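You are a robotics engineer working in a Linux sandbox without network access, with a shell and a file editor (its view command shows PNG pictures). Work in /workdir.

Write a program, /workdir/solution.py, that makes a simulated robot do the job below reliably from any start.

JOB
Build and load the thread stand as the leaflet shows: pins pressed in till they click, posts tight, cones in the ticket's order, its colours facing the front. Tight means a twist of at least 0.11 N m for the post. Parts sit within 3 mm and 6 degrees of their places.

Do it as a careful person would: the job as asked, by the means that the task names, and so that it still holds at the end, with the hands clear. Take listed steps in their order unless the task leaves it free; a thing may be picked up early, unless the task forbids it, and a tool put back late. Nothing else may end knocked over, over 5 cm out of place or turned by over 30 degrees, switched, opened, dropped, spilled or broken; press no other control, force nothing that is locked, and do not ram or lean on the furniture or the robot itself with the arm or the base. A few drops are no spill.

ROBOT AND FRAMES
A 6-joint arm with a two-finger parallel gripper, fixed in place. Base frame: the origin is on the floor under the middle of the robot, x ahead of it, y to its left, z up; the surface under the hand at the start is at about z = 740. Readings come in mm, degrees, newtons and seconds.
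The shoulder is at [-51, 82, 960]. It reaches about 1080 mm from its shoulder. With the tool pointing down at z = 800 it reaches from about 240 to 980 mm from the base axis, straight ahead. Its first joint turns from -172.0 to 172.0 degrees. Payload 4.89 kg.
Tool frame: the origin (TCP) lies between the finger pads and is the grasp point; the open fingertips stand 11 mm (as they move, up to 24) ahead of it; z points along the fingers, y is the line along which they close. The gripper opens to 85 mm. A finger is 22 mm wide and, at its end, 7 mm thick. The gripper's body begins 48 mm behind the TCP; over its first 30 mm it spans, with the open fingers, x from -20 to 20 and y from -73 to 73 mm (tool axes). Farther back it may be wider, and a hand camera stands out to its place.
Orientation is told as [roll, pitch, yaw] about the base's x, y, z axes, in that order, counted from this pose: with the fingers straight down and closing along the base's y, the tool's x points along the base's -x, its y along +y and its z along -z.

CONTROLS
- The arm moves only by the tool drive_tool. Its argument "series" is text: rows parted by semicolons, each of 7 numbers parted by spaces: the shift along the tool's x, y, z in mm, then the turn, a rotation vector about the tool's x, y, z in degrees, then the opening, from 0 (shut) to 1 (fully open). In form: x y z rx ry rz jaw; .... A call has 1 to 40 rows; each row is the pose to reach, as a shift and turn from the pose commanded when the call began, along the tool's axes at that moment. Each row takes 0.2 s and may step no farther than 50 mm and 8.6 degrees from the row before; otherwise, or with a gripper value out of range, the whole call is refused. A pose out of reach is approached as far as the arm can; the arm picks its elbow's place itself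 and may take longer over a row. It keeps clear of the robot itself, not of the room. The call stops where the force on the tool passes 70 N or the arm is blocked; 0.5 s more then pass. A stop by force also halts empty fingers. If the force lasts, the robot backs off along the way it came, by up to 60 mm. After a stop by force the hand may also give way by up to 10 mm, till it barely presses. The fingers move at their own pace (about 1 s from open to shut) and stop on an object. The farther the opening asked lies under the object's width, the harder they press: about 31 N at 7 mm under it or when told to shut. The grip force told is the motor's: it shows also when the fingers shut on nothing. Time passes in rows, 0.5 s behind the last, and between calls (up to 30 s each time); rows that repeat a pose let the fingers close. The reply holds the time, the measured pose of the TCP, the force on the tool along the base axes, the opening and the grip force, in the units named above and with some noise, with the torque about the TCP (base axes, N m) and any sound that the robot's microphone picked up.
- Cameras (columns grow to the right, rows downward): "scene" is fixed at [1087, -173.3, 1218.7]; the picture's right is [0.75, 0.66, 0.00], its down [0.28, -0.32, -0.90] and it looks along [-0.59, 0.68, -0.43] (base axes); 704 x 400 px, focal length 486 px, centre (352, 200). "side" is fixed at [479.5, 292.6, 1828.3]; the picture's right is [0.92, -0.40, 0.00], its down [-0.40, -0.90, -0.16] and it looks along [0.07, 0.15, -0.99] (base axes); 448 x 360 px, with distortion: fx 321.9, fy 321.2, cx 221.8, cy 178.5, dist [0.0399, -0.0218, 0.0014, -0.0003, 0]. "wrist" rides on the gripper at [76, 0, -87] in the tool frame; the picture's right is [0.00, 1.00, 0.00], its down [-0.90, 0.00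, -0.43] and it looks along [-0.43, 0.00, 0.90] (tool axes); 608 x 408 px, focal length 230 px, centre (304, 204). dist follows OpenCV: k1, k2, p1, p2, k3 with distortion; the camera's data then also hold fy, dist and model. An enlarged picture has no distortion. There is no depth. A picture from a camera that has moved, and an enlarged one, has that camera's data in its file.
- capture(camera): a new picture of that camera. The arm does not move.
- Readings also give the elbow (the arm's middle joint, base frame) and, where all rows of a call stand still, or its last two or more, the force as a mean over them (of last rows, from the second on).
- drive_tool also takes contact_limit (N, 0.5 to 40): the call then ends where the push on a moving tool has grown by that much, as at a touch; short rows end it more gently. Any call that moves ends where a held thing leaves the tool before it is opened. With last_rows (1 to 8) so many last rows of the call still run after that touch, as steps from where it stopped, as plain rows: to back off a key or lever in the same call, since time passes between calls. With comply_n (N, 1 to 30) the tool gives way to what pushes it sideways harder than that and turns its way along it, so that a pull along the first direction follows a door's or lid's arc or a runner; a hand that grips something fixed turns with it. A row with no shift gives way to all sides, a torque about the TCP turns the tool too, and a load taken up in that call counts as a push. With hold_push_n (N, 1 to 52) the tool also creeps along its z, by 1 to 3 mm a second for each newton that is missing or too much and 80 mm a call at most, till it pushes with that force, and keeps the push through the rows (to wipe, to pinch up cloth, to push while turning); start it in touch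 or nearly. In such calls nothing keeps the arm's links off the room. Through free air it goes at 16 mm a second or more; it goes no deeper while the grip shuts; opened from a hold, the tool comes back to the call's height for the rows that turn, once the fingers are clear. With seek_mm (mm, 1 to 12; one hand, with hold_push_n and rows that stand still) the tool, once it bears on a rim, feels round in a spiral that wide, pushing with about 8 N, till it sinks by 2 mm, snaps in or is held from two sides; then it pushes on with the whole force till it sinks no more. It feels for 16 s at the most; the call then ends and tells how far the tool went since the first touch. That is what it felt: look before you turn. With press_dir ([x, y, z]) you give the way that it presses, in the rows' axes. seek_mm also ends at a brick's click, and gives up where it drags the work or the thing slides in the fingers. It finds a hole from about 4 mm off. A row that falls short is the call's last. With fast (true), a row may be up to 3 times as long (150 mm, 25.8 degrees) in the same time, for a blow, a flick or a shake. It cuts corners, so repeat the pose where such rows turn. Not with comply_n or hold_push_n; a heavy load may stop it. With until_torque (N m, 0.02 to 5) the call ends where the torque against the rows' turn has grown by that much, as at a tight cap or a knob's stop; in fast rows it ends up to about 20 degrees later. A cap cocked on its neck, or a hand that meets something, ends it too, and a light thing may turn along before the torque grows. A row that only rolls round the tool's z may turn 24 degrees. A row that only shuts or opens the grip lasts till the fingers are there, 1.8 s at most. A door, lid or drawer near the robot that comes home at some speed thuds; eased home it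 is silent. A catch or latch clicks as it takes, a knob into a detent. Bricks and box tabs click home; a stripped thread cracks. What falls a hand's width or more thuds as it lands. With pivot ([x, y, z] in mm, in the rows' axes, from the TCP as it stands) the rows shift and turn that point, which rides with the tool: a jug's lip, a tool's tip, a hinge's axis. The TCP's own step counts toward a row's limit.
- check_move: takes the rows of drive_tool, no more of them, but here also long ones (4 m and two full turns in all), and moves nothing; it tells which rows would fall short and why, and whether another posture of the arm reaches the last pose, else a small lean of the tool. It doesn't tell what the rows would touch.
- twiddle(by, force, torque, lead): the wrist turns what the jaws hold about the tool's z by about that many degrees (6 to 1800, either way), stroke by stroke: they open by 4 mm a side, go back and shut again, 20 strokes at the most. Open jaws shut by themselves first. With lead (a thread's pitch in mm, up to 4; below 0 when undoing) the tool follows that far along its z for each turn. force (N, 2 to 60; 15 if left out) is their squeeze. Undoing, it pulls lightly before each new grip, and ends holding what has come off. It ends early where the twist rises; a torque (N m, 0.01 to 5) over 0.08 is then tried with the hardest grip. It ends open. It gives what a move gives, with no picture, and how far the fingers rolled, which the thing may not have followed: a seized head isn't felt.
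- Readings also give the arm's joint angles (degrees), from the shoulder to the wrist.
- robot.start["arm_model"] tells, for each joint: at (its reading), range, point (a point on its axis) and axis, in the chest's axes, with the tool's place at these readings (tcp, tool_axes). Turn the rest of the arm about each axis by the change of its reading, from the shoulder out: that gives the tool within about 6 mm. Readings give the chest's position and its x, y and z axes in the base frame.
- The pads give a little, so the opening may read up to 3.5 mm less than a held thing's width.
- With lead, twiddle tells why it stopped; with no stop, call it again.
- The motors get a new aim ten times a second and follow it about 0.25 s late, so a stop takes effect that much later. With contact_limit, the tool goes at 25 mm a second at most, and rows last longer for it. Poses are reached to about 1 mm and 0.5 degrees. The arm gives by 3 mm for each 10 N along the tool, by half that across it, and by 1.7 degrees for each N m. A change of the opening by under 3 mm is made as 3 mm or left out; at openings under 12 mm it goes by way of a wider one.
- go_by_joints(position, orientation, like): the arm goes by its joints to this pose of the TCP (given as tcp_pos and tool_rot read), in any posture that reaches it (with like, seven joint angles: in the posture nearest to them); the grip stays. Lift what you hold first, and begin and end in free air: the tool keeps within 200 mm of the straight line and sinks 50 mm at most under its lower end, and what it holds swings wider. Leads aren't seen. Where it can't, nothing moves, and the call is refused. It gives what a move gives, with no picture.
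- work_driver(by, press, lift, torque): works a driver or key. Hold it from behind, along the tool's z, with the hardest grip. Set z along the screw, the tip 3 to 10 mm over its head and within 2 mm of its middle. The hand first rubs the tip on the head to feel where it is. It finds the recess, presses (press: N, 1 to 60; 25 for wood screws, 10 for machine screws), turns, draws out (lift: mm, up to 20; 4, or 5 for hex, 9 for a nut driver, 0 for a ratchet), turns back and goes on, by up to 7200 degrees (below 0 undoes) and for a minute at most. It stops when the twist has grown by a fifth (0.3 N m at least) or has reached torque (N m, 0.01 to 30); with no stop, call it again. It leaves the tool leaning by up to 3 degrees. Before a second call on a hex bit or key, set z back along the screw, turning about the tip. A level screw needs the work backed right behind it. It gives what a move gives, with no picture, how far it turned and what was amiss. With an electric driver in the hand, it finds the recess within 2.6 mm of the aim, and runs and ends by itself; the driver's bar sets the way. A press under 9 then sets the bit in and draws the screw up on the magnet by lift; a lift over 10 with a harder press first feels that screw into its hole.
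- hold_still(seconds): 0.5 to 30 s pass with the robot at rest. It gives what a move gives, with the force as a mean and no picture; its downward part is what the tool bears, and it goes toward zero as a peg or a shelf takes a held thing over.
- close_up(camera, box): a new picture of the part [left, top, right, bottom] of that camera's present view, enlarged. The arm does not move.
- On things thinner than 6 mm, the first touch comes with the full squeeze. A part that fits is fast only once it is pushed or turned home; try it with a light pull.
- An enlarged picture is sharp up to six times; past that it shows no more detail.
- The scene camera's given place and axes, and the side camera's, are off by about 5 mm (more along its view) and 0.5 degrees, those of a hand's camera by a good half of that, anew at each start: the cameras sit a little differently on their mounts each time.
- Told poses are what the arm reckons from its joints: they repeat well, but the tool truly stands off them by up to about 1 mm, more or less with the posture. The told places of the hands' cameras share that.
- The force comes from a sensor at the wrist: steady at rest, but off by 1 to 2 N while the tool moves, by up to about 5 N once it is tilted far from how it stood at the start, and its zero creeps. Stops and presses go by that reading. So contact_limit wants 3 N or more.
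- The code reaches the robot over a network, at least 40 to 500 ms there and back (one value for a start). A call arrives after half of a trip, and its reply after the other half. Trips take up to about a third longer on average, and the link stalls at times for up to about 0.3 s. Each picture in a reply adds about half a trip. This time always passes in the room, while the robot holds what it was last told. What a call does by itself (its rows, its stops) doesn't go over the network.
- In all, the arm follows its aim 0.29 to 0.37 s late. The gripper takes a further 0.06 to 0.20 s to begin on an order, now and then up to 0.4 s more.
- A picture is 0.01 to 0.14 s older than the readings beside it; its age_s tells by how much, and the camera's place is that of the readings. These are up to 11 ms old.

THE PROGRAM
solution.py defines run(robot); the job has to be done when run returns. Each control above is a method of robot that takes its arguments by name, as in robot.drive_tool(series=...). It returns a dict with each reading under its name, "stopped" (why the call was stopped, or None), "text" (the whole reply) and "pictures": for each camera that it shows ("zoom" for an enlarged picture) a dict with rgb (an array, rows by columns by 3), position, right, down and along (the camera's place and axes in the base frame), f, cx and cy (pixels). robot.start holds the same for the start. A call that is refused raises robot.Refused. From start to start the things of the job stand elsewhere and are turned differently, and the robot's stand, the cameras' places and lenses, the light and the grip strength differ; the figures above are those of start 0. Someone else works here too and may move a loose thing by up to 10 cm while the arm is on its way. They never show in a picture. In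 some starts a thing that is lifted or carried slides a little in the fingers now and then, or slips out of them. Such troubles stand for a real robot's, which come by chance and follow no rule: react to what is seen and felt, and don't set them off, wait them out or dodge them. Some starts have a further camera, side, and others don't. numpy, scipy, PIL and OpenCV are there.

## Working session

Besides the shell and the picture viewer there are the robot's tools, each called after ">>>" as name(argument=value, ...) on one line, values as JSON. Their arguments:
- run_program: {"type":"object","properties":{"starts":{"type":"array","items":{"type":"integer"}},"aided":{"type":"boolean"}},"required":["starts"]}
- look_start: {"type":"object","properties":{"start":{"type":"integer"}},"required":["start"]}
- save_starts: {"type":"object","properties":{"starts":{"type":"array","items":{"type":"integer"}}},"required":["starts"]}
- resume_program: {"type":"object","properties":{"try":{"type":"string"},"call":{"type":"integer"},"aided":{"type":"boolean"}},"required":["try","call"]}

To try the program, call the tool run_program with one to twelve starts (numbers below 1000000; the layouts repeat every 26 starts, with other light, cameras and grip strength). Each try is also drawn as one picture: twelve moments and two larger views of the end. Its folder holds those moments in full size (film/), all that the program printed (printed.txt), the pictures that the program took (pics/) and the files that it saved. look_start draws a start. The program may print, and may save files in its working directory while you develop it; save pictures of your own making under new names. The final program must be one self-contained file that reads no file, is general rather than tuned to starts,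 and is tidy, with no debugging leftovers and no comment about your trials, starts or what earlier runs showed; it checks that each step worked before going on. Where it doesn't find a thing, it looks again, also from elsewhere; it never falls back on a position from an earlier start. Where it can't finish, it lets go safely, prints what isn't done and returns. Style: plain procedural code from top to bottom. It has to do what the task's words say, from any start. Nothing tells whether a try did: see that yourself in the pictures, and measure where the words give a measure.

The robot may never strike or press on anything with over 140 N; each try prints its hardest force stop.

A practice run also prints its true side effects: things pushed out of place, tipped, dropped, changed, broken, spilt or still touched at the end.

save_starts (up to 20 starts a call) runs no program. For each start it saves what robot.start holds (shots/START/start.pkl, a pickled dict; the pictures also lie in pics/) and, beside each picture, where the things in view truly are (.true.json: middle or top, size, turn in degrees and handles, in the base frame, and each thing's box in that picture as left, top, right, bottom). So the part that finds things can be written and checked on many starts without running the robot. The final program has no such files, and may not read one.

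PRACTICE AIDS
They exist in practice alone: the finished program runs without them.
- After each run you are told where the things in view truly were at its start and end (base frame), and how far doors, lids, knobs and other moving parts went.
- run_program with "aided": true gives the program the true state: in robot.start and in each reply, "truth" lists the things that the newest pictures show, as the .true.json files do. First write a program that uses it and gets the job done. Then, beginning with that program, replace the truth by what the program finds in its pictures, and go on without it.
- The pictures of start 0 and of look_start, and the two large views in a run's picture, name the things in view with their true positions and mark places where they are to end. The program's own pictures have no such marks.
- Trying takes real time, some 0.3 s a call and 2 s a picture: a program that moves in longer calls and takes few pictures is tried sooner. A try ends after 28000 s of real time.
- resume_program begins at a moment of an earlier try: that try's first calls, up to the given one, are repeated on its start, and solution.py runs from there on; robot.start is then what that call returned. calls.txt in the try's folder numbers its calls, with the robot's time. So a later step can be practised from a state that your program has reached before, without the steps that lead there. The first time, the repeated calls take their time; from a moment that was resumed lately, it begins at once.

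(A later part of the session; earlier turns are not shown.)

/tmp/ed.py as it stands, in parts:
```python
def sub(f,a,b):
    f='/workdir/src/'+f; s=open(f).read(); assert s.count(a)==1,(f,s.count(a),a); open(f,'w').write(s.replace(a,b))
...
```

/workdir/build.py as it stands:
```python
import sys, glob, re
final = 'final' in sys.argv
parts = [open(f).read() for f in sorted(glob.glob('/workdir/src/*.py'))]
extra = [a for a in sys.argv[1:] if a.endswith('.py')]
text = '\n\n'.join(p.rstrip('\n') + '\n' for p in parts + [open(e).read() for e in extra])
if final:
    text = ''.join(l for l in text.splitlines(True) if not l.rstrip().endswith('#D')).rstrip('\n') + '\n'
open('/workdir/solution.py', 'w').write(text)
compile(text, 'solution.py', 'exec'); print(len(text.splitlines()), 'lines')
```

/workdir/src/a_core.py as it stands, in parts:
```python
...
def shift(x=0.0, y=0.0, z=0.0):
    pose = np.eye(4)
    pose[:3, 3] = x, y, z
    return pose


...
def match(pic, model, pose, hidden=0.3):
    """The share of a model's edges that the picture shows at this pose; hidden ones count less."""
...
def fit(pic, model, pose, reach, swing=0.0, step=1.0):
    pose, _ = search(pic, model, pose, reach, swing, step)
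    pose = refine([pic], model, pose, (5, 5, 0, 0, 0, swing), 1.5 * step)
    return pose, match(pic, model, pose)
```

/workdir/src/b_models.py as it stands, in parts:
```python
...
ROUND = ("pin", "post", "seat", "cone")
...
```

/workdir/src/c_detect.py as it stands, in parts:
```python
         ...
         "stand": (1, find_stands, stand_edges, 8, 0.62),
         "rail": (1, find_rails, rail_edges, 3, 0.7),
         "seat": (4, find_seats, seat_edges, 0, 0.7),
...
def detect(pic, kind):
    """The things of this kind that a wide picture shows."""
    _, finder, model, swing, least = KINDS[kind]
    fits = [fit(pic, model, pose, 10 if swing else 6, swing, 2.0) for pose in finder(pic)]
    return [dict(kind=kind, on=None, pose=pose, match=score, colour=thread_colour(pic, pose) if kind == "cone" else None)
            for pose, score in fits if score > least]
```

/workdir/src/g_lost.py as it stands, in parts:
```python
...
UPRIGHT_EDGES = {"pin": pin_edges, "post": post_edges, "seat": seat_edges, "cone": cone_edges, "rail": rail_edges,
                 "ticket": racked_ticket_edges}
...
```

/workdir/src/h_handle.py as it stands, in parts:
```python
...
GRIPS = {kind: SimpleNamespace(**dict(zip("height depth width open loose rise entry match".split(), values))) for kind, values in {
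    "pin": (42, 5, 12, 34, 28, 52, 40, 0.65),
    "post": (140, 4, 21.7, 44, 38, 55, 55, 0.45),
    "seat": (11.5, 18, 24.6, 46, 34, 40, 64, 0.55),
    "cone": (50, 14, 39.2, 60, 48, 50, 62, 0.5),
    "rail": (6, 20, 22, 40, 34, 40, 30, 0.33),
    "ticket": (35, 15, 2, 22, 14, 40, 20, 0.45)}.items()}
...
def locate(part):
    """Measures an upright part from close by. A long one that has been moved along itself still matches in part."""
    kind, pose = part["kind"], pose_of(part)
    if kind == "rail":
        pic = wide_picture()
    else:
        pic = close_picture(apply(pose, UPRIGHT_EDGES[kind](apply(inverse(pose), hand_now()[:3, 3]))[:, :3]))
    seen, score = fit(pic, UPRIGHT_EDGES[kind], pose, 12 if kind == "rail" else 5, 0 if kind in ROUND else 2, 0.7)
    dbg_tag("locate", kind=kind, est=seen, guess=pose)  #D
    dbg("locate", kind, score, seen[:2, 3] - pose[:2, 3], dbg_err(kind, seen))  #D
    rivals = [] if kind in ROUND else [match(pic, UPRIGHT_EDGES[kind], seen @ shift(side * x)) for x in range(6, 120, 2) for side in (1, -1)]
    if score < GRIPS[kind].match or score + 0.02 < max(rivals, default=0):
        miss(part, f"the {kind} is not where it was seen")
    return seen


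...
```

```bash
cd /workdir && cat src/b_models.py; grep -n "def match" -A28 src/a_core.py src/b_models.py | head -60; cat /tmp/c.py; cat /tmp/f.py; cat dev/ed.py
```

```text
# ---------------------------------------------------------------- the things of the job
# A thing's origin is the middle of its foot, its -y side is its front. The base's origin
# lies on its top, amid the holes.

BRIGHT = np.array([0.2, 0.2, 0.2])
WOOD = np.array([0.25, 0.05, -0.15])
PURPLE = np.array([-0.15, -0.35, 0.05])
EITHER = np.zeros(3)

ROUND = ("pin", "post", "seat", "cone")
BASE_HEIGHT = 20.0
HOLES = (-93.0, -31.0, 31.0, 93.0)
STUDS = (-148.0, 148.0)
SLOT = -46.0
PATCHES = (-21.0, -7.0, 7.0, 21.0)
HOLDER_PINS = [shift(x, -30, 14) for x in (75, 25, -25, -75)]
HOLDER_POSTS = [shift(x, 30, 4) for x in (60, -60)]
LEAFLET_LEAN = 30.0


def hole_edges(eye):
    return ring(3.9, -0.8, -1.5 * BRIGHT, 16)


def base_edges(eye):
    return np.vstack([outline(eye, -170, 170, -58, 40, 0, 0, BRIGHT),
                      outline(eye, -35.6, 35.6, SLOT - 7, SLOT + 7, 14, 0, 2 * PURPLE - BRIGHT)])


def holder_edges(eye):
    return outline(eye, -100, 100, -52, 52, 26, 26, WOOD)


def stand_edges(eye):
    return outline(eye, -40, 40, -20, 20, 8, 8, WOOD, 6)


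def racked_ticket_edges(eye):
    """The ticket's stand, which holds it to within a millimetre."""
    return np.vstack([outline(eye, -40, 40, -20, 20, 0, 0, WOOD, 5), outline(eye, -35.6, 35.6, -7, 7, 14, 14, EITHER, 8)])


def print_edges(eye):
    """The ticket's top, and the colour patches on its front."""
    corners = np.array([(-6, -1, 15.7), (6, -1, 15.7), (6, -1, 33.7), (-6, -1, 33.7), (-6, -1, 15.7)])
    return np.vstack([line(a + (x, 0, 0), b + (x, 0, 0), colour + 1.5 * colour.mean(), 4) for x, colour in zip(PATCHES, state.order)
                      for a, b in zip(corners, corners[1:])] + [line((30, 0.8, 48), (-30, 0.8, 48), EITHER, 12)])


def leaflet_edges(eye):
    up = np.array([0, np.sin(np.radians(LEAFLET_LEAN)), np.cos(np.radians(LEAFLET_LEAN))])
    left, right = np.array([-215, 0, 1.0]), np.array([215, 0, 1.0])
    return np.vstack([line(left, right, BRIGHT, 24), line(right, right + 120 * up, BRIGHT), line(left + 120 * up, left, BRIGHT)])


def pin_edges(eye):
    return np.vstack([ring(3, 69, EITHER, 10), flanks(eye, 6, 14, 6, 58, EITHER), ring(6, 12, EITHER, 8, facing=heading(eye), span=170)])


def post_edges(eye):
    return np.vstack([ring(2.2, 165, EITHER, 10), ring(10.8, 149, EITHER, 20), flanks(eye, 7, 30, 7, 120, EITHER)])


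def seat_edges(eye):
    return np.vstack([ring(22, 0, -BRIGHT, 12, facing=heading(eye), span=170), ring(22, 4, -BRIGHT, 12, facing=heading(eye) + 180, span=170),
                      ring(6.8, 22, -0.3 * BRIGHT, 8)])


def cone_edges(eye):
    return np.vstack([ring(5, 85, -2 * BRIGHT, 12), ring(8, 85, BRIGHT, 12), flanks(eye, 22, 6, 17.7, 70, EITHER, 6)])


def eyelet_edges(eye):
    return np.vstack([ring(5.5, 12.5, BRIGHT - PURPLE, 8, x) for x in HOLES])


def rail_edges(eye):
    """The rail stands out by its hue alone, for the shade beside it may be as dark."""
    return np.vstack([outline(eye, -163, 163, -11, 11, 12, 0, PURPLE - PURPLE.mean()), eyelet_edges(eye)])


# ---------------------------------------------------------------- the shapes of the parts and of the hand

def lathe(*profile):
    """The corners of a convex round piece with this profile of (radius, z)."""
    return np.vstack([ring(radius, z, EITHER, 24)[:, :3] for radius, z in profile])


def brick(half_x, half_y, z0, z1):
    return np.array([(x, y, z) for x in (-half_x, half_x) for y in (-half_y, half_y) for z in (z0, z1)], float)


def beads(a, b, radius):
    """Spheres (x, y, z, radius) that fill a rod from a to b."""
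    count = 1 + int(np.ceil(np.linalg.norm(np.subtract(b, a)) / radius / 1.3))
    return [(*point, radius) for point in np.linspace(a, b, count)]


def wreath(radius, z, size, count):
    return [(*row[:3], size) for row in ring(radius - size, z, EITHER, count)]


# The convex pieces that make up each part's outline; of a cone, only the thread counts.
PIECES = {"pin": [lathe((2.5, 0), (3.5, 2), (3.5, 12)), lathe((6, 12), (6, 58), (3, 69))],
          "post": [lathe((7, 0), (7, 132)), lathe((11, 132), (11, 149)), lathe((4, 149), (4, 158), (2.2, 165))],
          "seat": [lathe((22, 0), (22, 4.5)), lathe((12.5, 4), (12.5, 18), (9.5, 22))],
          "cone": [lathe((22, 5), (17.7, 73))],
          "rail": [brick(163, 11, 0, 12)],
          "ticket": [brick(30, 1, 0, 48)]}

MIDDLES = {kind: (np.vstack(pieces).min(0) + np.vstack(pieces).max(0)) / 2 for kind, pieces in PIECES.items()}

PART_BEADS = {"pin": np.array(beads((0, 0, 17), (0, 0, 56), 6) + [(0, 0, 3.5, 3.5), (0, 0, 65.5, 3.5)]),
              "post": np.array(beads((0, 0, 7), (0, 0, 132), 7) + beads((0, 0, 138), (0, 0, 143), 11) + [(0, 0, 162, 3)]),
              "seat": np.array(wreath(22, 2.2, 2.2, 16) + wreath(11.5, 18, 4, 8)),
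              "cone": np.array(wreath(23.5, 3, 3, 16) + beads((0, 0, 24), (0, 0, 45), 20) + wreath(18, 69, 4, 12) + [(0, 0, 77, 8)]),
              "rail": np.array([(x, y, 6, 6) for x in np.linspace(-157, 157, 21) for y in (-5, 5)]),
              "ticket": np.array([(x, 0, z, 1) for x in np.linspace(-29, 29, 7) for z in np.linspace(1, 47, 6)])}


def silhouette(kind, eye):
    """The edges of a part's outline as seen from eye, however it lies."""
    ahead = unit(MIDDLES[kind] - eye)
    right = unit(np.cross(ahead, (0.3, 0.5, 0.81)))

    def flat(points):
        return (1000 * (points - eye) @ np.column_stack([right, np.cross(right, ahead)]) / ((points - eye) @ ahead)[:, None]).astype(np.float32)

    loops = [piece[cv2.convexHull(flat(piece), returnPoints=False)[:, 0]] for piece in PIECES[kind]]
    pitch = np.ptp(np.vstack(loops), axis=0).max() / 25
    rows = []
    for loop in loops:
        sides = np.roll(loop, -1, 0) - loop
        ends = np.cumsum(np.linalg.norm(sides, axis=1))
        marks = np.arange(pitch / 2, ends[-1], pitch)
        index = np.searchsorted(ends, marks)
        tangents = sides[index] / np.linalg.norm(sides[index], axis=1, keepdims=True)
        points = loop[index] + sides[index] - tangents * (ends[index] - marks)[:, None]
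        others = [flat(other) for other in loops if other is not loop]
        free = [all(cv2.pointPolygonTest(other, point.tolist(), True) < -0.5 for other in others) for point in flat(points)]
        rows.append(edge_rows(points, tangents, EITHER)[free])
    return np.vstack(rows)


def finger_beads(opening):
    angle = np.arctan2(37, 44) - np.arcsin((opening / 2 - 5.7) / np.hypot(37, 44))
    c, s = np.cos(angle), np.sin(angle)
    knuckle = np.array([opening / 2 + 7.5, -77 + 37 * s + 44 * c])
    elbow = np.array([30.6 + 31.5 * c + 6.1 * s, -83 + 31.5 * s - 6.1 * c])
    heel = knuckle + [18, -6.5]
    links = [(knuckle + [-3.7, 41], knuckle + [-3.7, 10], 3.7, 11), (knuckle + [1, 36], knuckle, 4, 8), (knuckle, heel, 6, 13.5),
             (heel, elbow, 6, 10), (elbow, (30.6, -83), 6, 10), (knuckle, (13.2, -77), 6, 19.5)]
    return np.array([bead for a, b, radius, half in links for x in (radius - half, half - radius) for side in (-1, 1)
                     for bead in beads((x, side * a[0], a[1]), (x, side * b[0], b[1]), radius)])


def finger_length(opening):
    """How far the fingertips stand ahead of the TCP."""
    return finger_beads(opening)[0, 2] + 3.7


BODY_BEADS = np.array(beads((0, 0, -112), (0, 0, -190), 39) + beads((0, 0, -210), (0, 0, -250), 55)
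                      + beads((0, -22, -85), (0, 22, -85), 21) + beads((0, -10, -66), (0, 10, -66), 18)
                      + beads((84, 0, -98), (38, 0, -122), 18) + beads((-42, 0, -92), (-42, 0, -108), 21))


def hand_beads(opening):
    return np.vstack([finger_beads(opening), BODY_BEADS])
src/a_core.py:213:def match(pic, model, pose, hidden=0.3):
src/a_core.py-214-    """The share of a model's edges that the picture shows at this pose; hidden ones count less."""
src/a_core.py-215-    _, pixels, normals, contrast = lay_out(pic, model, pose)
src/a_core.py-216-    width = max(1.5, 0.6 / pixel_size(pic, pose))
src/a_core.py-217-    shown = sample(pic["clear"], pixels) > 0.5
src/a_core.py-218-    scores = agreement(cv2.GaussianBlur(pic["log"], (0, 0), 0.5 * width), pixels, normals, contrast, width)
src/a_core.py-219-    return scores[shown].sum() / (shown.sum() + hidden * (~shown).sum())
src/a_core.py-220-
src/a_core.py-221-
src/a_core.py-222-def fit(pic, model, pose, reach, swing=0.0, step=1.0):
src/a_core.py-223-    pose, _ = search(pic, model, pose, reach, swing, step)
src/a_core.py-224-    pose = refine([pic], model, pose, (5, 5, 0, 0, 0, swing), 1.5 * step)
src/a_core.py-225-    return pose, match(pic, model, pose)
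import sys,time; sys.path.insert(0,'/workdir/dev')
from lg import *
g=allsrc(); st=g['state']; g['dbg']=lambda *a:0
globals().update({k:v for k,v in g.items() if not k.startswith('__')})
rng=np.random.default_rng(0)
def loc(pic,kind,pose):
    E=UPRIGHT_EDGES[kind]
    seen,score=fit(pic,E,pose,12 if kind=='rail' else 5,2,0.7)
    xs=[s*x for x in range(6,120,2) for s in (1,-1)]; r=[match(pic,E,seen@shift(x),1) for x in xs]
    return seen,score,max(r)/max(match(pic,E,seen,1),1e-3),xs[np.argmax(r)]
cases={'rail':[],'ticket':[]}
for n in (440,446,472):
    pic=develop(shot(W+f'runs/046_start105/pics/{n}_wrist.png'),np.eye(4)); cover_hand(pic,40); cases['rail'].append((pic,shift(646,408,740)@turn(z=-44)))
    print(n,180-tilt_of(pic['eye']@inverse(CAMERA)),loc(pic,'rail',cases['rail'][-1][1])[1:])
pic=develop(shot(W+f'runs/037_start24/pics/376_wrist.png'),np.eye(4)); cover_hand(pic,40); print('moved',loc(pic,'rail',shift(695,606,740)@turn(z=-44))[1:])
for d in sorted(glob.glob(W+'runs/03[0568]_*')+glob.glob(W+'runs/022_*')+glob.glob(W+'runs/04[1-4]_*')):
    if not os.path.exists(d+'/log.pkl'): continue
    try: L=load(d)
    except Exception: continue
    for e in L['pics']:
        if e.get('tag')=='locate' and e['kind'] in cases: cases[e['kind']].append((picof(g,e),e['guess']))
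for kind in cases:
  own=[];al=[]
  for pic,guess in cases[kind]:
    seen,score,r,x=loc(pic,kind,guess)
    if score<0.33: continue
    own.append(r)
    for k in range(2):
        dx=rng.choice([-1,1])*rng.choice([62,rng.uniform(8,100),rng.uniform(8,40)]); dy=rng.normal(0,4)
        s2,sc,r,x=loc(pic,kind,seen@shift(dx,dy)@turn(z=rng.normal(0,1.5)))
        if sc>=GRIPS[kind].match and apart(s2,seen)>2: al.append(r)
  print(kind,'own',np.round(np.sort(own)[-8:],2),len(own),'aliased',np.round(np.sort(al)[:8],2),len(al))
import sys,time; sys.path.insert(0,'/workdir/dev')
from lg import *
g=allsrc(); st=g['state']; g['dbg']=lambda *a:0
globals().update({k:v for k,v in g.items() if not k.startswith('__')})
good=[];bad=[];fetchs=[];first=[]
runs=sorted(glob.glob(W+'runs/03[568]_*')+glob.glob(W+'runs/044_*'))[int(sys.argv[1])::2]
for d in runs:
    L=load(d); best=0
    for i,e in enumerate(L['pics']):
        if 'wrist' not in e['file'] or e['hand'][2,3]<990 or not e['truth']: continue
        T=[t for t in e['truth'] if t['name']=='guide rail']
        pic=picof(g,e); top=0
        for p in find_rails(pic)[:3]:
            P,s=fit(pic,rail_edges,p,10,3,2.0); s1=match(pic,rail_edges,P,1)
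            ok=T and np.hypot(*(P[:2,3]-T[0]['centre'][:2]))<12
            (good if ok else bad).append((round(float(s1),2),round(float(s),2),d[-6:],e['n']))
            if ok: top=max(top,s1)
        if e['n']<25: best=max(best,top)
        nx=L['pics'][i+1] if i+1<len(L['pics']) else {}
        if nx.get('tag')=='locate' and nx['kind']=='rail': fetchs.append(round(float(top),2))
    first.append(round(float(best),2))
print('bad',sorted(bad)[-5:],len(bad)); print('good pct',np.percentile([x[0] for x in good],[5,25,50,75]),len(good)); print('fetch',sorted(fetchs)); print('survey',sorted(first))
def sub(f,a,b):
    f='/workdir/src/'+f; s=open(f).read(); assert s.count(a)==1,(f,s.count(a),a); open(f,'w').write(s.replace(a,b))
def span(f,a,b,new):
    f='/workdir/src/'+f; s=open(f).read(); i=s.index(a); j=s.index(b,i) if b else len(s); open(f,'w').write(s[:i]+new+s[j:])
```

```bash
cd /workdir && cat > /tmp/e.py <<'EOF'
import sys; sys.path.insert(0,'/workdir/dev')
from ed import *
sub('a_core.py','def fit(pic, model, pose, reach, swing=0.0, step=1.0):','def fit(pic, model, pose, reach, swing=0.0, step=1.0, hidden=0.3):')
sub('a_core.py','    return pose, match(pic, model, pose)\n','    return pose, match(pic, model, pose, hidden)\n')
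sub('c_detect.py','"rail": (1, find_rails, rail_edges, 3, 0.7)','"rail": (1, find_rails, rail_edges, 3, 0.78)')
sub('c_detect.py','''    """The things of this kind that a wide picture shows."""''','''    """The things of this kind that a wide picture shows. The rail has to be seen whole, as one eyelet looks like the next."""''')
sub('c_detect.py','fit(pic, model, pose, 10 if swing else 6, swing, 2.0) for','fit(pic, model, pose, 10 if swing else 6, swing, 2.0, 1.0 if kind == "rail" else 0.3) for')
sub('h_handle.py','''    rivals = [] if kind in ROUND else [match(pic, UPRIGHT_EDGES[kind], seen @ shift(side * x)) for x in range(6, 120, 2) for side in (1, -1)]
    if score < GRIPS[kind].match or score + 0.02 < max(rivals, default=0):
''','''    offsets = [0] if kind in ROUND else [0, *range(6, 120, 2), *range(-6, -120, -2)]
    if score < GRIPS[kind].match or max(offsets, key=lambda x: match(pic, UPRIGHT_EDGES[kind], seen @ shift(x), 1.0)) != 0:
''')
sub('h_handle.py','"rail": (6, 20, 22, 40, 34, 40, 30, 0.33)','"rail": (6, 20, 22, 40, 34, 40, 30, 0.36)')
EOF
python3 /tmp/e.py && cat src/d_world.py src/f_survey.py && cat src/i_steps.py
```

```text
# ---------------------------------------------------------------- the things as known, and the room they leave
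# A thing is a dict: its kind, what it is on (None for the table), and its pose there.

def rod(radius, z0, z1, x=0.0):
    return shift(x=x, z=(z0 + z1) / 2), (radius, radius, (z1 - z0) / 2), radius


def block(half_x, half_y, z0, z1, y=0.0):
    return shift(y=y, z=(z0 + z1) / 2), (half_x, half_y, (z1 - z0) / 2), 0.0


SOLIDS = {"base": [block(170, 49, -20, 0, -9), block(36, 7, 0, 14, SLOT), rod(4, 0, 12, STUDS[0]), rod(4, 0, 12, STUDS[1])],
          "leaflet": [(turn(x=-LEAFLET_LEAN) @ shift(0, 21, 12), (216, 21, 14), 0.0),
                      (turn(x=-LEAFLET_LEAN) @ shift(0, 20, 163), (217, 22, 139), 0.0), block(217, 70, 0, 90, 125)],
          "holder": [block(100, 52, 0, 26)],
          "stand": [block(40, 20, 0, 8), block(36, 7, 0, 22)],
          "ticket": [block(30, 1, 0, 48)],
          "rail": [block(163, 11, 0, 12)],
          "pin": [rod(6, 0, 69)],
          "post": [rod(7, 0, 150), rod(11, 132, 149), rod(4, 149, 165)],
          "seat": [rod(22, 0, 5), rod(12.5, 0, 22)],
          "cone": [rod(23.5, 0, 8), rod(22, 0, 35), rod(20, 0, 73), rod(9, 0, 85)]}


def height_of(kind):
    return max(place[2, 3] + half[2] for place, half, _ in SOLIDS[kind])


def pose_of(thing):
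    return thing["pose"] if thing["on"] is None else pose_of(thing["on"]) @ thing["pose"]


def one(kind):
    return next((thing for thing in state.things if thing["kind"] == kind), None)


def installed(kind):
    return [thing for thing in state.things if thing["kind"] == kind and thing["on"] is one("base")]


def waiting(kind):
    return [thing for thing in state.things if thing["kind"] == kind and thing["on"] is not one("base")]


def forget(thing):
    state.things = [other for other in state.things if other is not thing]


def lose(part, pose):
    """Notes that a part has to be searched for, near this pose."""
    forget(part)
    state.held, state.lost = None, dict(part, on=None, pose=pose)


def distance(solid, pose, points):
    place, half, rounding = solid
    beyond = np.abs(apply(inverse(pose @ place), points)) - half
    flat = beyond[:, :2] + rounding
    flat = np.linalg.norm(np.maximum(flat, 0), axis=1) + np.minimum(flat.max(1), 0) - rounding
    return np.hypot(np.maximum(flat, 0), np.maximum(beyond[:, 2], 0)) + np.minimum(np.maximum(flat, beyond[:, 2]), 0)


def gap_to_things(points, ignore=(), most=100.0):
    """How far these points are from the known things, up to most."""
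    flat = points.reshape(-1, 3)
    low, high = flat.min(0), flat.max(0)
    gaps = np.full(len(flat), most)
    for thing in state.things:
        if not any(thing is other for other in ignore):
            for solid in SOLIDS[thing["kind"]]:
                middle = apply(pose_of(thing), solid[0][:3, 3])
                if np.linalg.norm(middle - np.clip(middle, low, high)) < np.linalg.norm(solid[1]) + most:
                    gaps = np.minimum(gaps, distance(solid, pose_of(thing), flat))
    return gaps.reshape(points.shape[:-1])


def gap_to_all(points, ignore=(), most=100.0):
    return np.minimum(gap_to_things(points, ignore, most), points[..., 2] - TABLE)


def beads_at(pose, spheres):
    return np.column_stack([apply(pose, spheres[:, :3]), spheres[:, 3]])


def lowest(spheres):
    return (spheres[:, 2] - spheres[:, 3]).min()


def clearance(poses, spheres, ignore=(), table=TABLE - 8):
    """The least room left between the things and the arm with these spheres of the hand, at these poses."""
    spheres = np.vstack([beads_at(pose, spheres) for pose in poses] + [arm_beads(pose) for pose in poses])
    return (np.minimum(gap_to_things(spheres[:, :3], ignore), spheres[:, 2] - table) - spheres[:, 3]).min()


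def moving_beads(opening):
    """The hand with what it holds."""
    if state.held is None:
        return hand_beads(opening)
    return np.vstack([hand_beads(opening), beads_at(state.held["pose"], PART_BEADS[state.held["kind"]] + [0, 0, 0, 4])])


def on_base(pose):
    x, y, _ = apply(inverse(pose_of(one("base"))), pose[:3, 3])
    return abs(x) < 175 and -63 < y < 45


def share_in_view(pic, thing):
    return in_view(pic, apply(thing["pose"], lay_out(pic, KINDS[thing["kind"]][2], thing["pose"])[0])).mean()


def take_stock(pics, kinds):
    """Brings the known things up to date with these wide pictures."""
    for kind in kinds:
        room = KINDS[kind][0] - (len(installed(kind)) if kind != "base" else 0)
        old = [thing for thing in state.things if thing["kind"] == kind and thing["on"] is None]
        found = []
        for new in sorted((new for pic in pics if room for new in detect(pic, kind)), key=lambda new: -new["match"]):
            if (kind == "base" or not on_base(new["pose"])) and all(apart(new["pose"], other["pose"]) > 30 for other in found):
                found.append(new)
        found = found[:room]
        missed = [thing for thing in old if all(apart(thing["pose"], new["pose"]) > 30 for new in found)]
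        missed.sort(key=lambda thing: max(share_in_view(pic, thing) for pic in pics))
        if KINDS[kind][0] == 1 and old and found:
            renew(old[0], found[0]["pose"])
        else:
            state.things = [thing for thing in state.things if not any(thing is other for other in old)]
            state.things += found + missed[:room - len(found)]


def renew(thing, pose):
    """Gives a known thing a newly seen pose, keeping which side is its front."""
    if thing["kind"] not in ("base", "leaflet") and pose[:3, 0] @ thing["pose"][:3, 0] < 0:
        pose = pose @ turn(z=180)
    thing["pose"] = pose
# ---------------------------------------------------------------- getting to know the bench

def base_pose():
    return pose_of(one("base"))


def base_yaw():
    """The hand's yaw that has the camera on the base's front side."""
    return heading(base_pose()[:2, 1])


def find_base():
    """Sweeps the bench, beginning where the scene camera looks."""
    scene = state.robot.start["pictures"]["scene"]
    middle = scene["position"] + scene["along"] * (TABLE - scene["position"][2]) / scene["along"][2]
    for radius in (680, 520):
        for offset in (0, -22, 22, -44, 44, -66):
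            azimuth = np.clip(heading(middle[:2] - FIRST_AXIS) + offset, -60, 100)
            take_stock([look_down(apply(shift(*FIRST_AXIS) @ turn(z=azimuth), (radius, 0, 0)), azimuth, 1090)], ["base"])
            if one("base"):
                return
    raise Failure("the base was not found")


def missing():
    return [kind for kind in KINDS if sum(thing["kind"] == kind for thing in state.things) < KINDS[kind][0]]


def survey():
    """Looks over the bench round the base, and from further places while things are missing."""
    pics = [look_down(apply(base_pose(), (u, v, 0)), base_yaw())
            for u, v in ((0, 90), (350, 60), (330, -130), (0, -130), (-400, -130), (-380, 90))]
    take_stock(pics[:1], ["leaflet"])
    take_stock(pics, LOOSE)
    for u, v, twisted in ((-480, 240, 60), (-220, 220, -60), (-600, -20, 60), (-200, -260, 60), (200, -260, -60),
                          (520, -60, -60), (250, 200, 60), (0, 160, 90)):
        if missing():
            pics.append(look_down(apply(base_pose(), (u, v, 0)), base_yaw() + twisted, 1070))
            take_stock(pics[-1:], LOOSE + ["leaflet"] * (one("leaflet") is None))
    if set(missing()) & set(LOOSE):
        raise Failure("not found: " + ", ".join(missing()))
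    return pics


def fill_holder(pics):
    """Notes the pins and posts in the holder, and the ticket in its stand."""
    holder, stand = one("holder"), one("stand")
    holder["pose"] = max((holder["pose"] @ turn(z=way) for way in (0, 180)),
                         key=lambda pose: sum(match(pic, pin_edges, pose @ place) for pic in pics for place in HOLDER_PINS))
    state.things += [dict(kind="pin", on=holder, pose=place) for place in HOLDER_PINS]
    state.things += [dict(kind="post", on=holder, pose=place) for place in HOLDER_POSTS]
    state.things.append(dict(kind="ticket", on=stand, pose=shift(z=8)))


def calibrate():
    """Finds how the wrist camera really sits, from the base's holes seen from several sides."""
    sightings = []
    for u, height, twisted in ((-110, 190, -45), (0, 190, -90), (0, 80, -90), (0, 80, 0), (0, 300, 0), (0, 190, 90), (0, 80, 90), (110, 190, 45)):
        pose = hand_pose(apply(base_pose(), (u, 0, height)), base_yaw() + twisted)
        if not reachable(pose) or clearance([pose], hand_beads(85)) < 25:
            continue
        travel(pose, 85.0)
        pic = close_picture(apply(base_pose(), [(x, 0, 0) for x in HOLES]), 25)
        guess, _ = search(pic, lambda eye: np.vstack([ring(3.9, -0.8, -1.5 * BRIGHT, 12, x) for x in HOLES]), base_pose(), 14, 2, 1.0)
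        for x in HOLES:
            hole, score = fit(pic, hole_edges, guess @ shift(x), 3, 0, 0.6)
            if score > 0.8:
                sightings.append((pic, x, project(pic, hole[:3, 3])))
    if len(sightings) < 12:
        raise Failure("the base's holes were not seen well enough")

    def misfit(values):
        base = base_pose() @ twist([*values[6:8], 0, 0, 0, values[8]])
        errors = [(project(dict(pic, eye=pic["told"] @ twist(values[:6])), apply(base, (x, 0, 0))) - pixel) * pixel_size(pic, base)
                  for pic, x, pixel in sightings]
        return np.r_[np.concatenate(errors), values[:6] / [25, 25, 25, 3, 3, 3]]

    values = least_squares(misfit, np.zeros(9), loss="soft_l1", f_scale=0.3).x
    dbg("calib", len(sightings), values, np.std(misfit(values)))  #D
    state.mount = twist(values[:6])
    one("base")["pose"] = base_pose() @ twist([*values[6:8], 0, 0, 0, values[8]])


def check_base(pic):
    """Makes sure of the base's place, for it stands loose. Tells whether it has been moved."""
    seen, score = max((fit(pic, base_edges, base_pose(), *effort) for effort in ((6, 1, 1.0), (100, 20, 5.0))), key=lambda option: option[1])
    seen, score = fit(pic, base_edges, seen, 4, 1, 1.0)
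    change = untwist(inverse(base_pose()) @ seen)
    dbg("base", score, match(pic, base_edges, base_pose()), change[[0, 1, 5]])  #D
    moved = score > max(0.5, match(pic, base_edges, base_pose()) + 0.15) and np.hypot(*change[:2]) + 2 * abs(change[5]) > 2.5
    if moved:
        dbg("BASE MOVED")  #D
        one("base")["pose"] = seen
    return moved


def get_bearings():
    find_base()
    pics = survey()
    fill_holder(pics)
    calibrate()
    for pic in pics:
        pic["eye"] = pic["told"] @ state.mount
    take_stock(pics, LOOSE)
    state.table = np.median([pic["table"] for pic in pics], axis=0)
    state.bench = cv2.convexHull(np.array([pose_of(thing)[:2, 3] for thing in state.things], np.float32))
    dbg_world()  #D
# ---------------------------------------------------------------- putting a part in its place

def bring(goal):
    """Carries the held part to just above its goal and gives the hand's pose at the goal."""
    kind = state.held["kind"]
    for _ in range(3):
        _, home = plan_place(kind, state.held["pose"], state.reply["grip_width"], base_pose() @ goal)
        if home is None:
            raise Trouble(f"the hand has no room at the {kind}'s place")
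        dbg("place", kind, wrap(unfold(home)[3] - base_yaw()))  #D
        travel(raised(home, GRIPS[kind].entry))
        if not check_base(wide_picture()):
            return home
    raise Trouble("the base does not stay in its place")


def let_go(goal):
    part, state.held = state.held, None
    state.things.append(dict(part, on=one("base"), pose=goal))
    set_opening(release_opening(part["kind"], state.reply["grip_width"]))
    state.aim = hand_now()


def placed_part(kind, goal):
    return next((part for part in installed(kind) if apart(part["pose"], goal) < 1), None)


def reject(kind, goal, why):
    """Gives up a part as placed, so that it is looked for and taken again."""
    withdraw(45)
    lose(placed_part(kind, goal), base_pose() @ goal)
    raise Trouble(why)


def pat(kind, goal):
    """Lays the fingertips on a placed part's top. Gives the hand's pose for a part that is fully home."""
    opening = 15.0 if kind == "seat" else 0.0
    top = apply(base_pose() @ goal, (0, 0, height_of(kind) + finger_length(opening) - 1))
    options = [hand_pose(top, base_yaw() + angle) for angle in range(0, 360, 30)]
    _, home = best_of([(min(clearance(column(pose, 60), hand_beads(opening), [placed_part(kind, goal)]), 12)
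                        - abs(wrap(unfold(pose)[3] - base_yaw())) / 60, pose) for pose in options if reachable(pose)] or [(0, options[0])])
    travel(raised(home, 62 if kind in ("seat", "cone") else 25), opening)
    if not feel(raised(home, -5), 4.0, 2.0):
        reject(kind, goal, f"the {kind} is not in its place")
    dbg("pat", kind, height_over(home))  #D
    return home


def put_pin(goal):
    """Tells whether the pin clicked."""
    home = bring(goal)
    hole = base_pose() @ goal @ shift(z=12)
    seen, score = fit(close_picture(hole[:3, 3], 20), hole_edges, hole, 4, 0, 0.6)
    dbg("hole", score, (inverse(hole) @ seen)[:2, 3])  #D
    if score > 0.7:
        home = seen @ inverse(hole) @ home
    move(raised(home, 36))
    state.sounds = []
    feel(raised(home, -4), 8.0, 2.0)
    dbg("touch", height_over(home), untwist(inverse(home) @ hand_now())[:2])  #D
    for force in (26 if swing_to_stand(state.held["pose"]) < 30 else 15, 2):
        if not clicked():
            drive([state.aim] * 12, hold_push_n=force, press_dir=list(-state.aim[2, :3]))
            dbg("pushed", force, height_over(home), (hand_now() - home)[:2, 3], state.reply["force"], state.sounds)  #D
    let_go(goal)
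    withdraw(55)
    return clicked()


def clicked():
    return any("snap" in sound or "click" in sound for sound in state.sounds)


def press_pin(kind, goal):
    """Presses a pin home by its top. The arm gives outward under load, so it aims a little inward."""
    home = pat(kind, goal)
    if height_over(home) > 10.8:
        reject(kind, goal, "the pin is not in its hole")
    state.sounds = []
    for force in (25.0, 40.0):
        if not clicked():
            feel(shift(*3 * unit(FIRST_AXIS - home[:2, 3]), -16) @ home, force, 1.0)
            dbg("pressed", height_over(home), state.reply["force"], state.sounds)  #D
    if not clicked() and height_over(home) > 1.5:
        reject(kind, goal, "the pin did not go home")
    withdraw(30)


def put_post(goal):
    """Stands the post on its stud, where the thread begins."""
    home = bring(raised(goal, 5))
    feel(raised(home, -6), 4.0, 2.0)
    dbg("touch", height_over(home), untwist(inverse(home) @ hand_now())[:2])  #D
    if height_over(home) < -3:
        raise Trouble("the post missed its stud")
    let_go(goal)
    return False


def screw_post(kind, goal):
    grasp = grasp_pose(kind, base_pose() @ raised(goal, 5), unfold(state.aim)[3], 0)
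    if height_over(grasp) > 40:
        travel(raised(grasp, GRIPS[kind].rise), GRIPS[kind].open)
    feel(grasp, 5.0)
    set_opening(0.0)
    if abs(state.reply["grip_width"] - GRIPS[kind].width) > 3.5:
        set_opening(GRIPS[kind].open)
        reject(kind, goal, "the post does not stand on its stud")
    for _ in range(3):
        tight = "torque asked" in (call("twiddle", by=1800, lead=1.25, torque=0.2)["stopped"] or "")
        dbg("screwed", state.reply["text"].splitlines()[-3:])  #D
        if tight:
            break
    state.aim = hand_now()
    set_opening(GRIPS[kind].loose)
    if not tight:
        reject(kind, goal, "the post did not take its thread")
    withdraw(55)
    if abs(height_over(pat(kind, goal))) > 2.5:
        raise Failure("a post is tight, but not fully down")
    withdraw(25)


def slip_on(goal):
    """Lowers a seat, a cone or the rail over what holds it. Tells whether it was felt to arrive."""
    kind = state.held["kind"]
    home = bring(goal)
    feel(raised(home, -4), 4.0, 3.0)
    height = height_over(home)
    dbg("touch", height, untwist(inverse(home) @ hand_now())[:2], state.reply["force"])  #D
    if height > (14 if kind == "rail" else 35):
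        raise Trouble(f"the {kind} met something on its way down")
    let_go(goal)
    withdraw(50)
    return abs(height) < 2


def check_home(kind, goal):
    home = pat(kind, goal)
    if height_over(home) > 2:
        feel(raised(home, -8), 15.0, 1.0)
    if abs(height_over(home)) > 2.5:
        reject(kind, goal, f"the {kind} is not fully home")
    withdraw(45)


def put_ticket(goal):
    """Feels for the slot's rim, then lets the ticket in. A hand above it leans forward, to keep clear of the rail."""
    held, leans = state.held["pose"], swing_to_stand(state.held["pose"]) < 25

    def hand_for(height, tilt, along=0.0, back=0.0):
        return base_pose() @ goal @ shift(0, back, height) @ turn(x=tilt * leans) @ shift(z=along) @ inverse(held)

    travel(hand_for(14, 18, 32, -35))
    check_base(wide_picture())
    try:
        move(hand_for(14, 18, 32, -4.5), 10.0)
        feel(hand_for(14, 18, -4, -4.5), 3.5, 2.0)
        slid = (inverse(hand_for(14, 18, 0, -4.5) @ held) @ hand_now() @ held)[2, 3]
        dbg("ticket slid", slid)  #D
        held = held @ shift(z=-slid * (slid > 1.5))
        move(hand_for(14, 18, 6, -4.5), 5.0)
        move(hand_for(19, 17), 5.0)
        for height, tilt in ((13, 15), (9, 12), (6, 8), (-2, 3.5)):
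            touched = feel(hand_for(height, tilt), 4.0, 1.5)
            dbg("ticket", height, touched, untwist(inverse(base_pose() @ goal) @ hand_now() @ held), state.reply["force"])  #D
            if touched:
                break
        if (inverse(base_pose() @ goal) @ hand_now() @ held)[2, 3] > 11.5:
            raise Trouble("the ticket missed its slot")
        let_go(goal)
        move(hand_for(0, 7))
        set_opening(max(28, state.opening))
        glide([hand_for(*step) for step in ((1, 10), (2, 12), (7, 15), (15, 18), (22, 20))])
    finally:
        move(hand_for(30, 20), 10.0)
        move(hand_for(30, 20, 0, -70), 10.0)
    return False


def front_picture(pose):
    """Looks at the front of a ticket that stands at this pose."""
    options = [hand_pose(apply(pose, (0, -130, 300)), heading(pose[:2, 1]) + twisted) @ shift(*-CAMERA[:3, 3]) for twisted in (0, 60, -60, 90, -90)]
    hover(next(filter(reachable, options), options[0]))
    return close_picture(apply(pose, brick(24, 1, 21, 27)), 25)


def straighten_ticket(foot, lean):
    """Lowers the fingers over the ticket's top and nudges it a little past upright, which centres its foot in the slot."""
    top = 1 - 48 * np.sin(np.radians(lean))
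    paths = [[foot @ shift(0, back, height) @ turn(x=30) @ hand_pose((0, 0, finger_length(20)), yaw)
              for back, height in ((-45, 70), (top, 62), (top, 39), (1.8 + 8.8 * np.sign(lean), 39), (2, 39), (2, 62))] for yaw in (0, 180)]
    room, path = best_of([(clearance(path, hand_beads(20), [one("ticket")]), path) for path in paths if all(map(reachable, path))])
    dbg("straighten", room)  #D
    if room < 3:
        raise Failure("the ticket leans in its slot, and the hand has no room to straighten it")
    before, above, around, pushed, eased, lifted = path
    travel(before, 20.0)
    move(above, 10.0)
    if not feel(around):
        feel(pushed, 4.0, 1.0)
        move(eased, 5.0)
    move(lifted, 10.0)
    move(before, 10.0)


def check_ticket(kind, goal):
    """Makes sure that the ticket shows its colours, and that it does not use up the slot's play by leaning."""
    for _ in range(5):
        place = base_pose() @ goal
        pic = front_picture(place)
        seen = max((refine([pic], print_edges, place @ turn(x=lean), (3, 3, 0.3, 20, 0, 2), 2.0) for lean in (-5, 0, 5, 10)),
                   key=lambda pose: match(pic, print_edges, pose))
        offset = untwist(inverse(place) @ seen)
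        dbg("ticket lean", offset, match(pic, print_edges, seen), dbg_err(kind, seen))  #D
        if match(pic, print_edges, seen) < 0.6 or np.hypot(*offset[:2]) > 5 or not in_order(patch_colours(pic, seen)):
            reject(kind, goal, "the ticket does not show its colours in the slot")
        if abs(offset[3]) < 4.5:
            return
        straighten_ticket(place @ shift(*offset[:2]), offset[3])
    raise Failure("the ticket leans in its slot")


# ---------------------------------------------------------------- the leaflet's steps

# The parts in their order, with their places on the base. The ticket goes in close by the rail, which is then checked again.
STEPS = [("pin", [shift(x, 0, -12) for x in HOLES[::-1]]), ("post", [shift(x) for x in STUDS[::-1]]),
         ("seat", [shift(x) for x in HOLES]), ("cone", [shift(x, 0, 5) for x in HOLES]),
         ("rail", [shift(z=149)]), ("ticket", [shift(y=SLOT)]), ("rail", [shift(z=149)])]

# kind: how it is put in its place, and how it is made sure of if that did not show
METHODS = {"pin": (put_pin, press_pin), "post": (put_post, screw_post), "seat": (slip_on, check_home),
           "cone": (slip_on, check_home), "rail": (slip_on, check_home), "ticket": (put_ticket, check_ticket)}


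def read_ticket():
    """The ticket's four colours from left to right; also notes which side is its front."""
    ticket = one("ticket")
    if pose_of(ticket)[:3, 1] @ base_pose()[:3, 1] < 0:
        ticket["pose"] = ticket["pose"] @ turn(z=180)
    for attempt in range(6):
        take_stock([look_down(pose_of(ticket)[:3, 3], base_yaw() + 15 * attempt, 1010)], LOOSE)
        colours = patch_colours(front_picture(pose_of(ticket)), pose_of(ticket))
        if colours is not None:
            return colours
        ticket["pose"] = ticket["pose"] @ turn(z=180)
    raise Failure("the ticket could not be read")


def next_part(kind):
    """The nearest waiting part; of the cones, the one with the ticket's next colour."""
    parts = waiting(kind)
    if not parts:
        raise Failure(f"no {kind} is left")
    if kind == "cone":
        offset = np.mean([cone["colour"] for cone in installed(kind) + parts], axis=0) - np.mean(state.order, axis=0)  #D
        dbg("cones", np.array([np.linalg.norm(cone["colour"] - state.order[4 - len(parts)] - offset) for cone in parts], float))  #D
        return parts[pair_up(state.order[-len(parts):], [cone["colour"] for cone in parts])[0]]
    return min(parts, key=lambda part: np.hypot(*(pose_of(part)[:2, 3] - FIRST_AXIS)))


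def stands_at(part, pose):
    offset = inverse(pose) @ pose_of(part)
    if part["kind"] == "ticket":
        return np.linalg.norm(offset[:3, 3]) < 8 and np.linalg.norm(untwist(offset)[3:]) < 20
    return np.hypot(*offset[:2, 3]) < 3 and -3 < offset[2, 3] < 8.5 and tilt_of(offset) < 3


def fetch(kind, goal):
    """Takes the next part, or the lost one. Tells whether it is then ready for its place, or in it already."""
    if state.lost:
        part = find_lost()
        if stands_at(part, base_pose() @ goal):
            part.update(on=one("base"), pose=goal)
            return True
        for rack in (shift(z=8), shift(z=8) @ turn(z=180)):
            if kind == "ticket" and stands_at(part, pose_of(one("stand")) @ rack):
                part.update(on=one("stand"), pose=rack)
    else:
        twisted = state.dice.uniform(-40, 40) if state.setbacks else 0
        take_stock([look_down(pose_of(next_part(kind))[:3, 3], base_yaw() + twisted, 1010)], LOOSE)
        part = next_part(kind)
    plan = plan_grasp(part, base_pose() @ goal) if tilt_of(pose_of(part)) < 0.1 else None
    if plan is None:
        return take_fallen(part, base_pose() @ goal)
    take_upright(part, *plan)
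    return True


def fit_part(kind, goal):
    """Gets one part from the bench into its place, and tries anew after a setback."""
    put, make_sure = METHODS[kind]
    state.setbacks = 0
    for _ in range(16):
        dbg_state(kind, goal)  #D
        try:
            if state.held:
                set_down()
            if placed_part(kind, goal) or fetch(kind, goal):
                if not (state.held and put(goal)):
                    make_sure(kind, goal)
                return
        except Trouble as trouble:
            print("Trying again:", trouble)
            dbg("TROUBLE", trouble)  #D
            state.setbacks += 1
    raise Failure(f"the {kind} could not be put in its place")


def check_cones():
    pic = look_down(base_pose()[:3, 3], base_yaw())
    plan_view(pic, TABLE)
    fits = [fit(pic, cone_edges, pose_of(cone), 3) for cone in installed("cone")]
    dbg("check cones", np.array([score for _, score in fits], float), pair_up(state.order, [thread_colour(pic, pose) for pose, _ in fits]))  #D
    if min(score for _, score in fits) < 0.4 or not in_order([thread_colour(pic, pose) for pose, _ in fits]):
        raise Failure("the cones do not stand in the ticket's order")


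def stand_clear():
    """Sets down what the hand still holds and raises it."""
    try:
        if state.held:
            set_down()
        travel(within_reach(raised(state.aim, max(0.0, 1080 - state.aim[2, 3]))), 85.0)
    except (Trouble, Failure) as trouble:
        print("The hand could not be cleared:", trouble)


def run(robot):
    state.robot, state.reply, state.sounds = robot, robot.start, []
    state.aim, state.opening, state.mount = hand_now(), 85.0, np.eye(4)
    state.shoulder = robot.start["chest position"][2]
    state.things, state.held, state.lost = [], None, None
    state.dice, state.setbacks = np.random.default_rng(0), 0
    steps = list(STEPS)
    try:
        get_bearings()
        while steps:
            kind, goals = steps[0]
            if kind == "cone":
                state.order = read_ticket()
            for goal in goals:
                fit_part(kind, goal)
            if kind == "cone":
                check_cones()
            steps.pop(0)
        print("Done.")
    except (Trouble, Failure) as trouble:
        print(f"Not done: {', '.join(kind + 's' * (len(goals) > 1) for kind, goals in steps[:-1] or steps)} ({trouble}).")
        dbg("FAILED", trouble)  #D
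    finally:  #D
        dbg_save()  #D
    stand_clear()
```

```bash
cd /workdir && python3 build.py final && python3 dev/lint.py | head -20; cp solution.py dev/final_3.py; wc -l solution.py; diff dev/final_2.py solution.py; grep -n "dbg\|#D\|open(" solution.py | head
```

```text
1970 lines
unused top ['run'] dups []
lathe unused  undefined {'profile'} shadows 
arm_beads unused  undefined {'UPPER_ARM', 'FOREARM'} shadows 
reachable unused  undefined {'MOST_STRETCH'} shadows 
within_reach unused  undefined {'MOST_STRETCH'} shadows 
call unused  undefined {'arguments'} shadows 
drive unused  undefined {'options'} shadows 
long []
[]
1970 solution.py
213c213
< def match(pic, model, pose):
---
> def match(pic, model, pose, hidden=0.3):
219c219
<     return scores[shown].sum() / (shown.sum() + 0.3 * (~shown).sum())
---
>     return scores[shown].sum() / (shown.sum() + hidden * (~shown).sum())
222c222
< def fit(pic, model, pose, reach, swing=0.0, step=1.0):
---
> def fit(pic, model, pose, reach, swing=0.0, step=1.0, hidden=0.3):
225c225
<     return pose, match(pic, model, pose)
---
>     return pose, match(pic, model, pose, hidden)
305c305,306
<     return np.vstack([outline(eye, -163, 163, -11, 11, 12, 0, PURPLE), eyelet_edges(eye)])
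---
>     """The rail stands out by its hue alone, for the shade beside it may be as dark."""
>     return np.vstack([outline(eye, -163, 163, -11, 11, 12, 0, PURPLE - PURPLE.mean()), eyelet_edges(eye)])
528c529
<          "rail": (1, find_rails, rail_edges, 3, 0.7),
---
>          "rail": (1, find_rails, rail_edges, 3, 0.78),
565c566
<     """The things of this kind that a wide picture shows."""
---
>     """The things of this kind that a wide picture shows. The rail has to be seen whole, as one eyelet looks like the next."""
567c568
<     fits = [fit(pic, model, pose, 10 if swing else 6, swing, 2.0) for pose in finder(pic)]
---
>     fits = [fit(pic, model, pose, 10 if swing else 6, swing, 2.0, 1.0 if kind == "rail" else 0.3) for pose in finder(pic)]
1339c1340
<     "rail": (6, 20, 22, 40, 34, 40, 30, 0.33),
---
>     "rail": (6, 20, 22, 40, 34, 40, 30, 0.36),
1402,1403c1403,1404
<     rivals = [] if kind in ROUND else [match(pic, UPRIGHT_EDGES[kind], seen @ shift(side * x)) for x in range(6, 120, 2) for side in (1, -1)]
<     if score < GRIPS[kind].match or score + 0.02 < max(rivals, default=0):
---
>     offsets = [0] if kind in ROUND else [0, *range(6, 120, 2), *range(-6, -120, -2)]
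>     if score < GRIPS[kind].match or max(offsets, key=lambda x: match(pic, UPRIGHT_EDGES[kind], seen @ shift(x), 1.0)) != 0:
```

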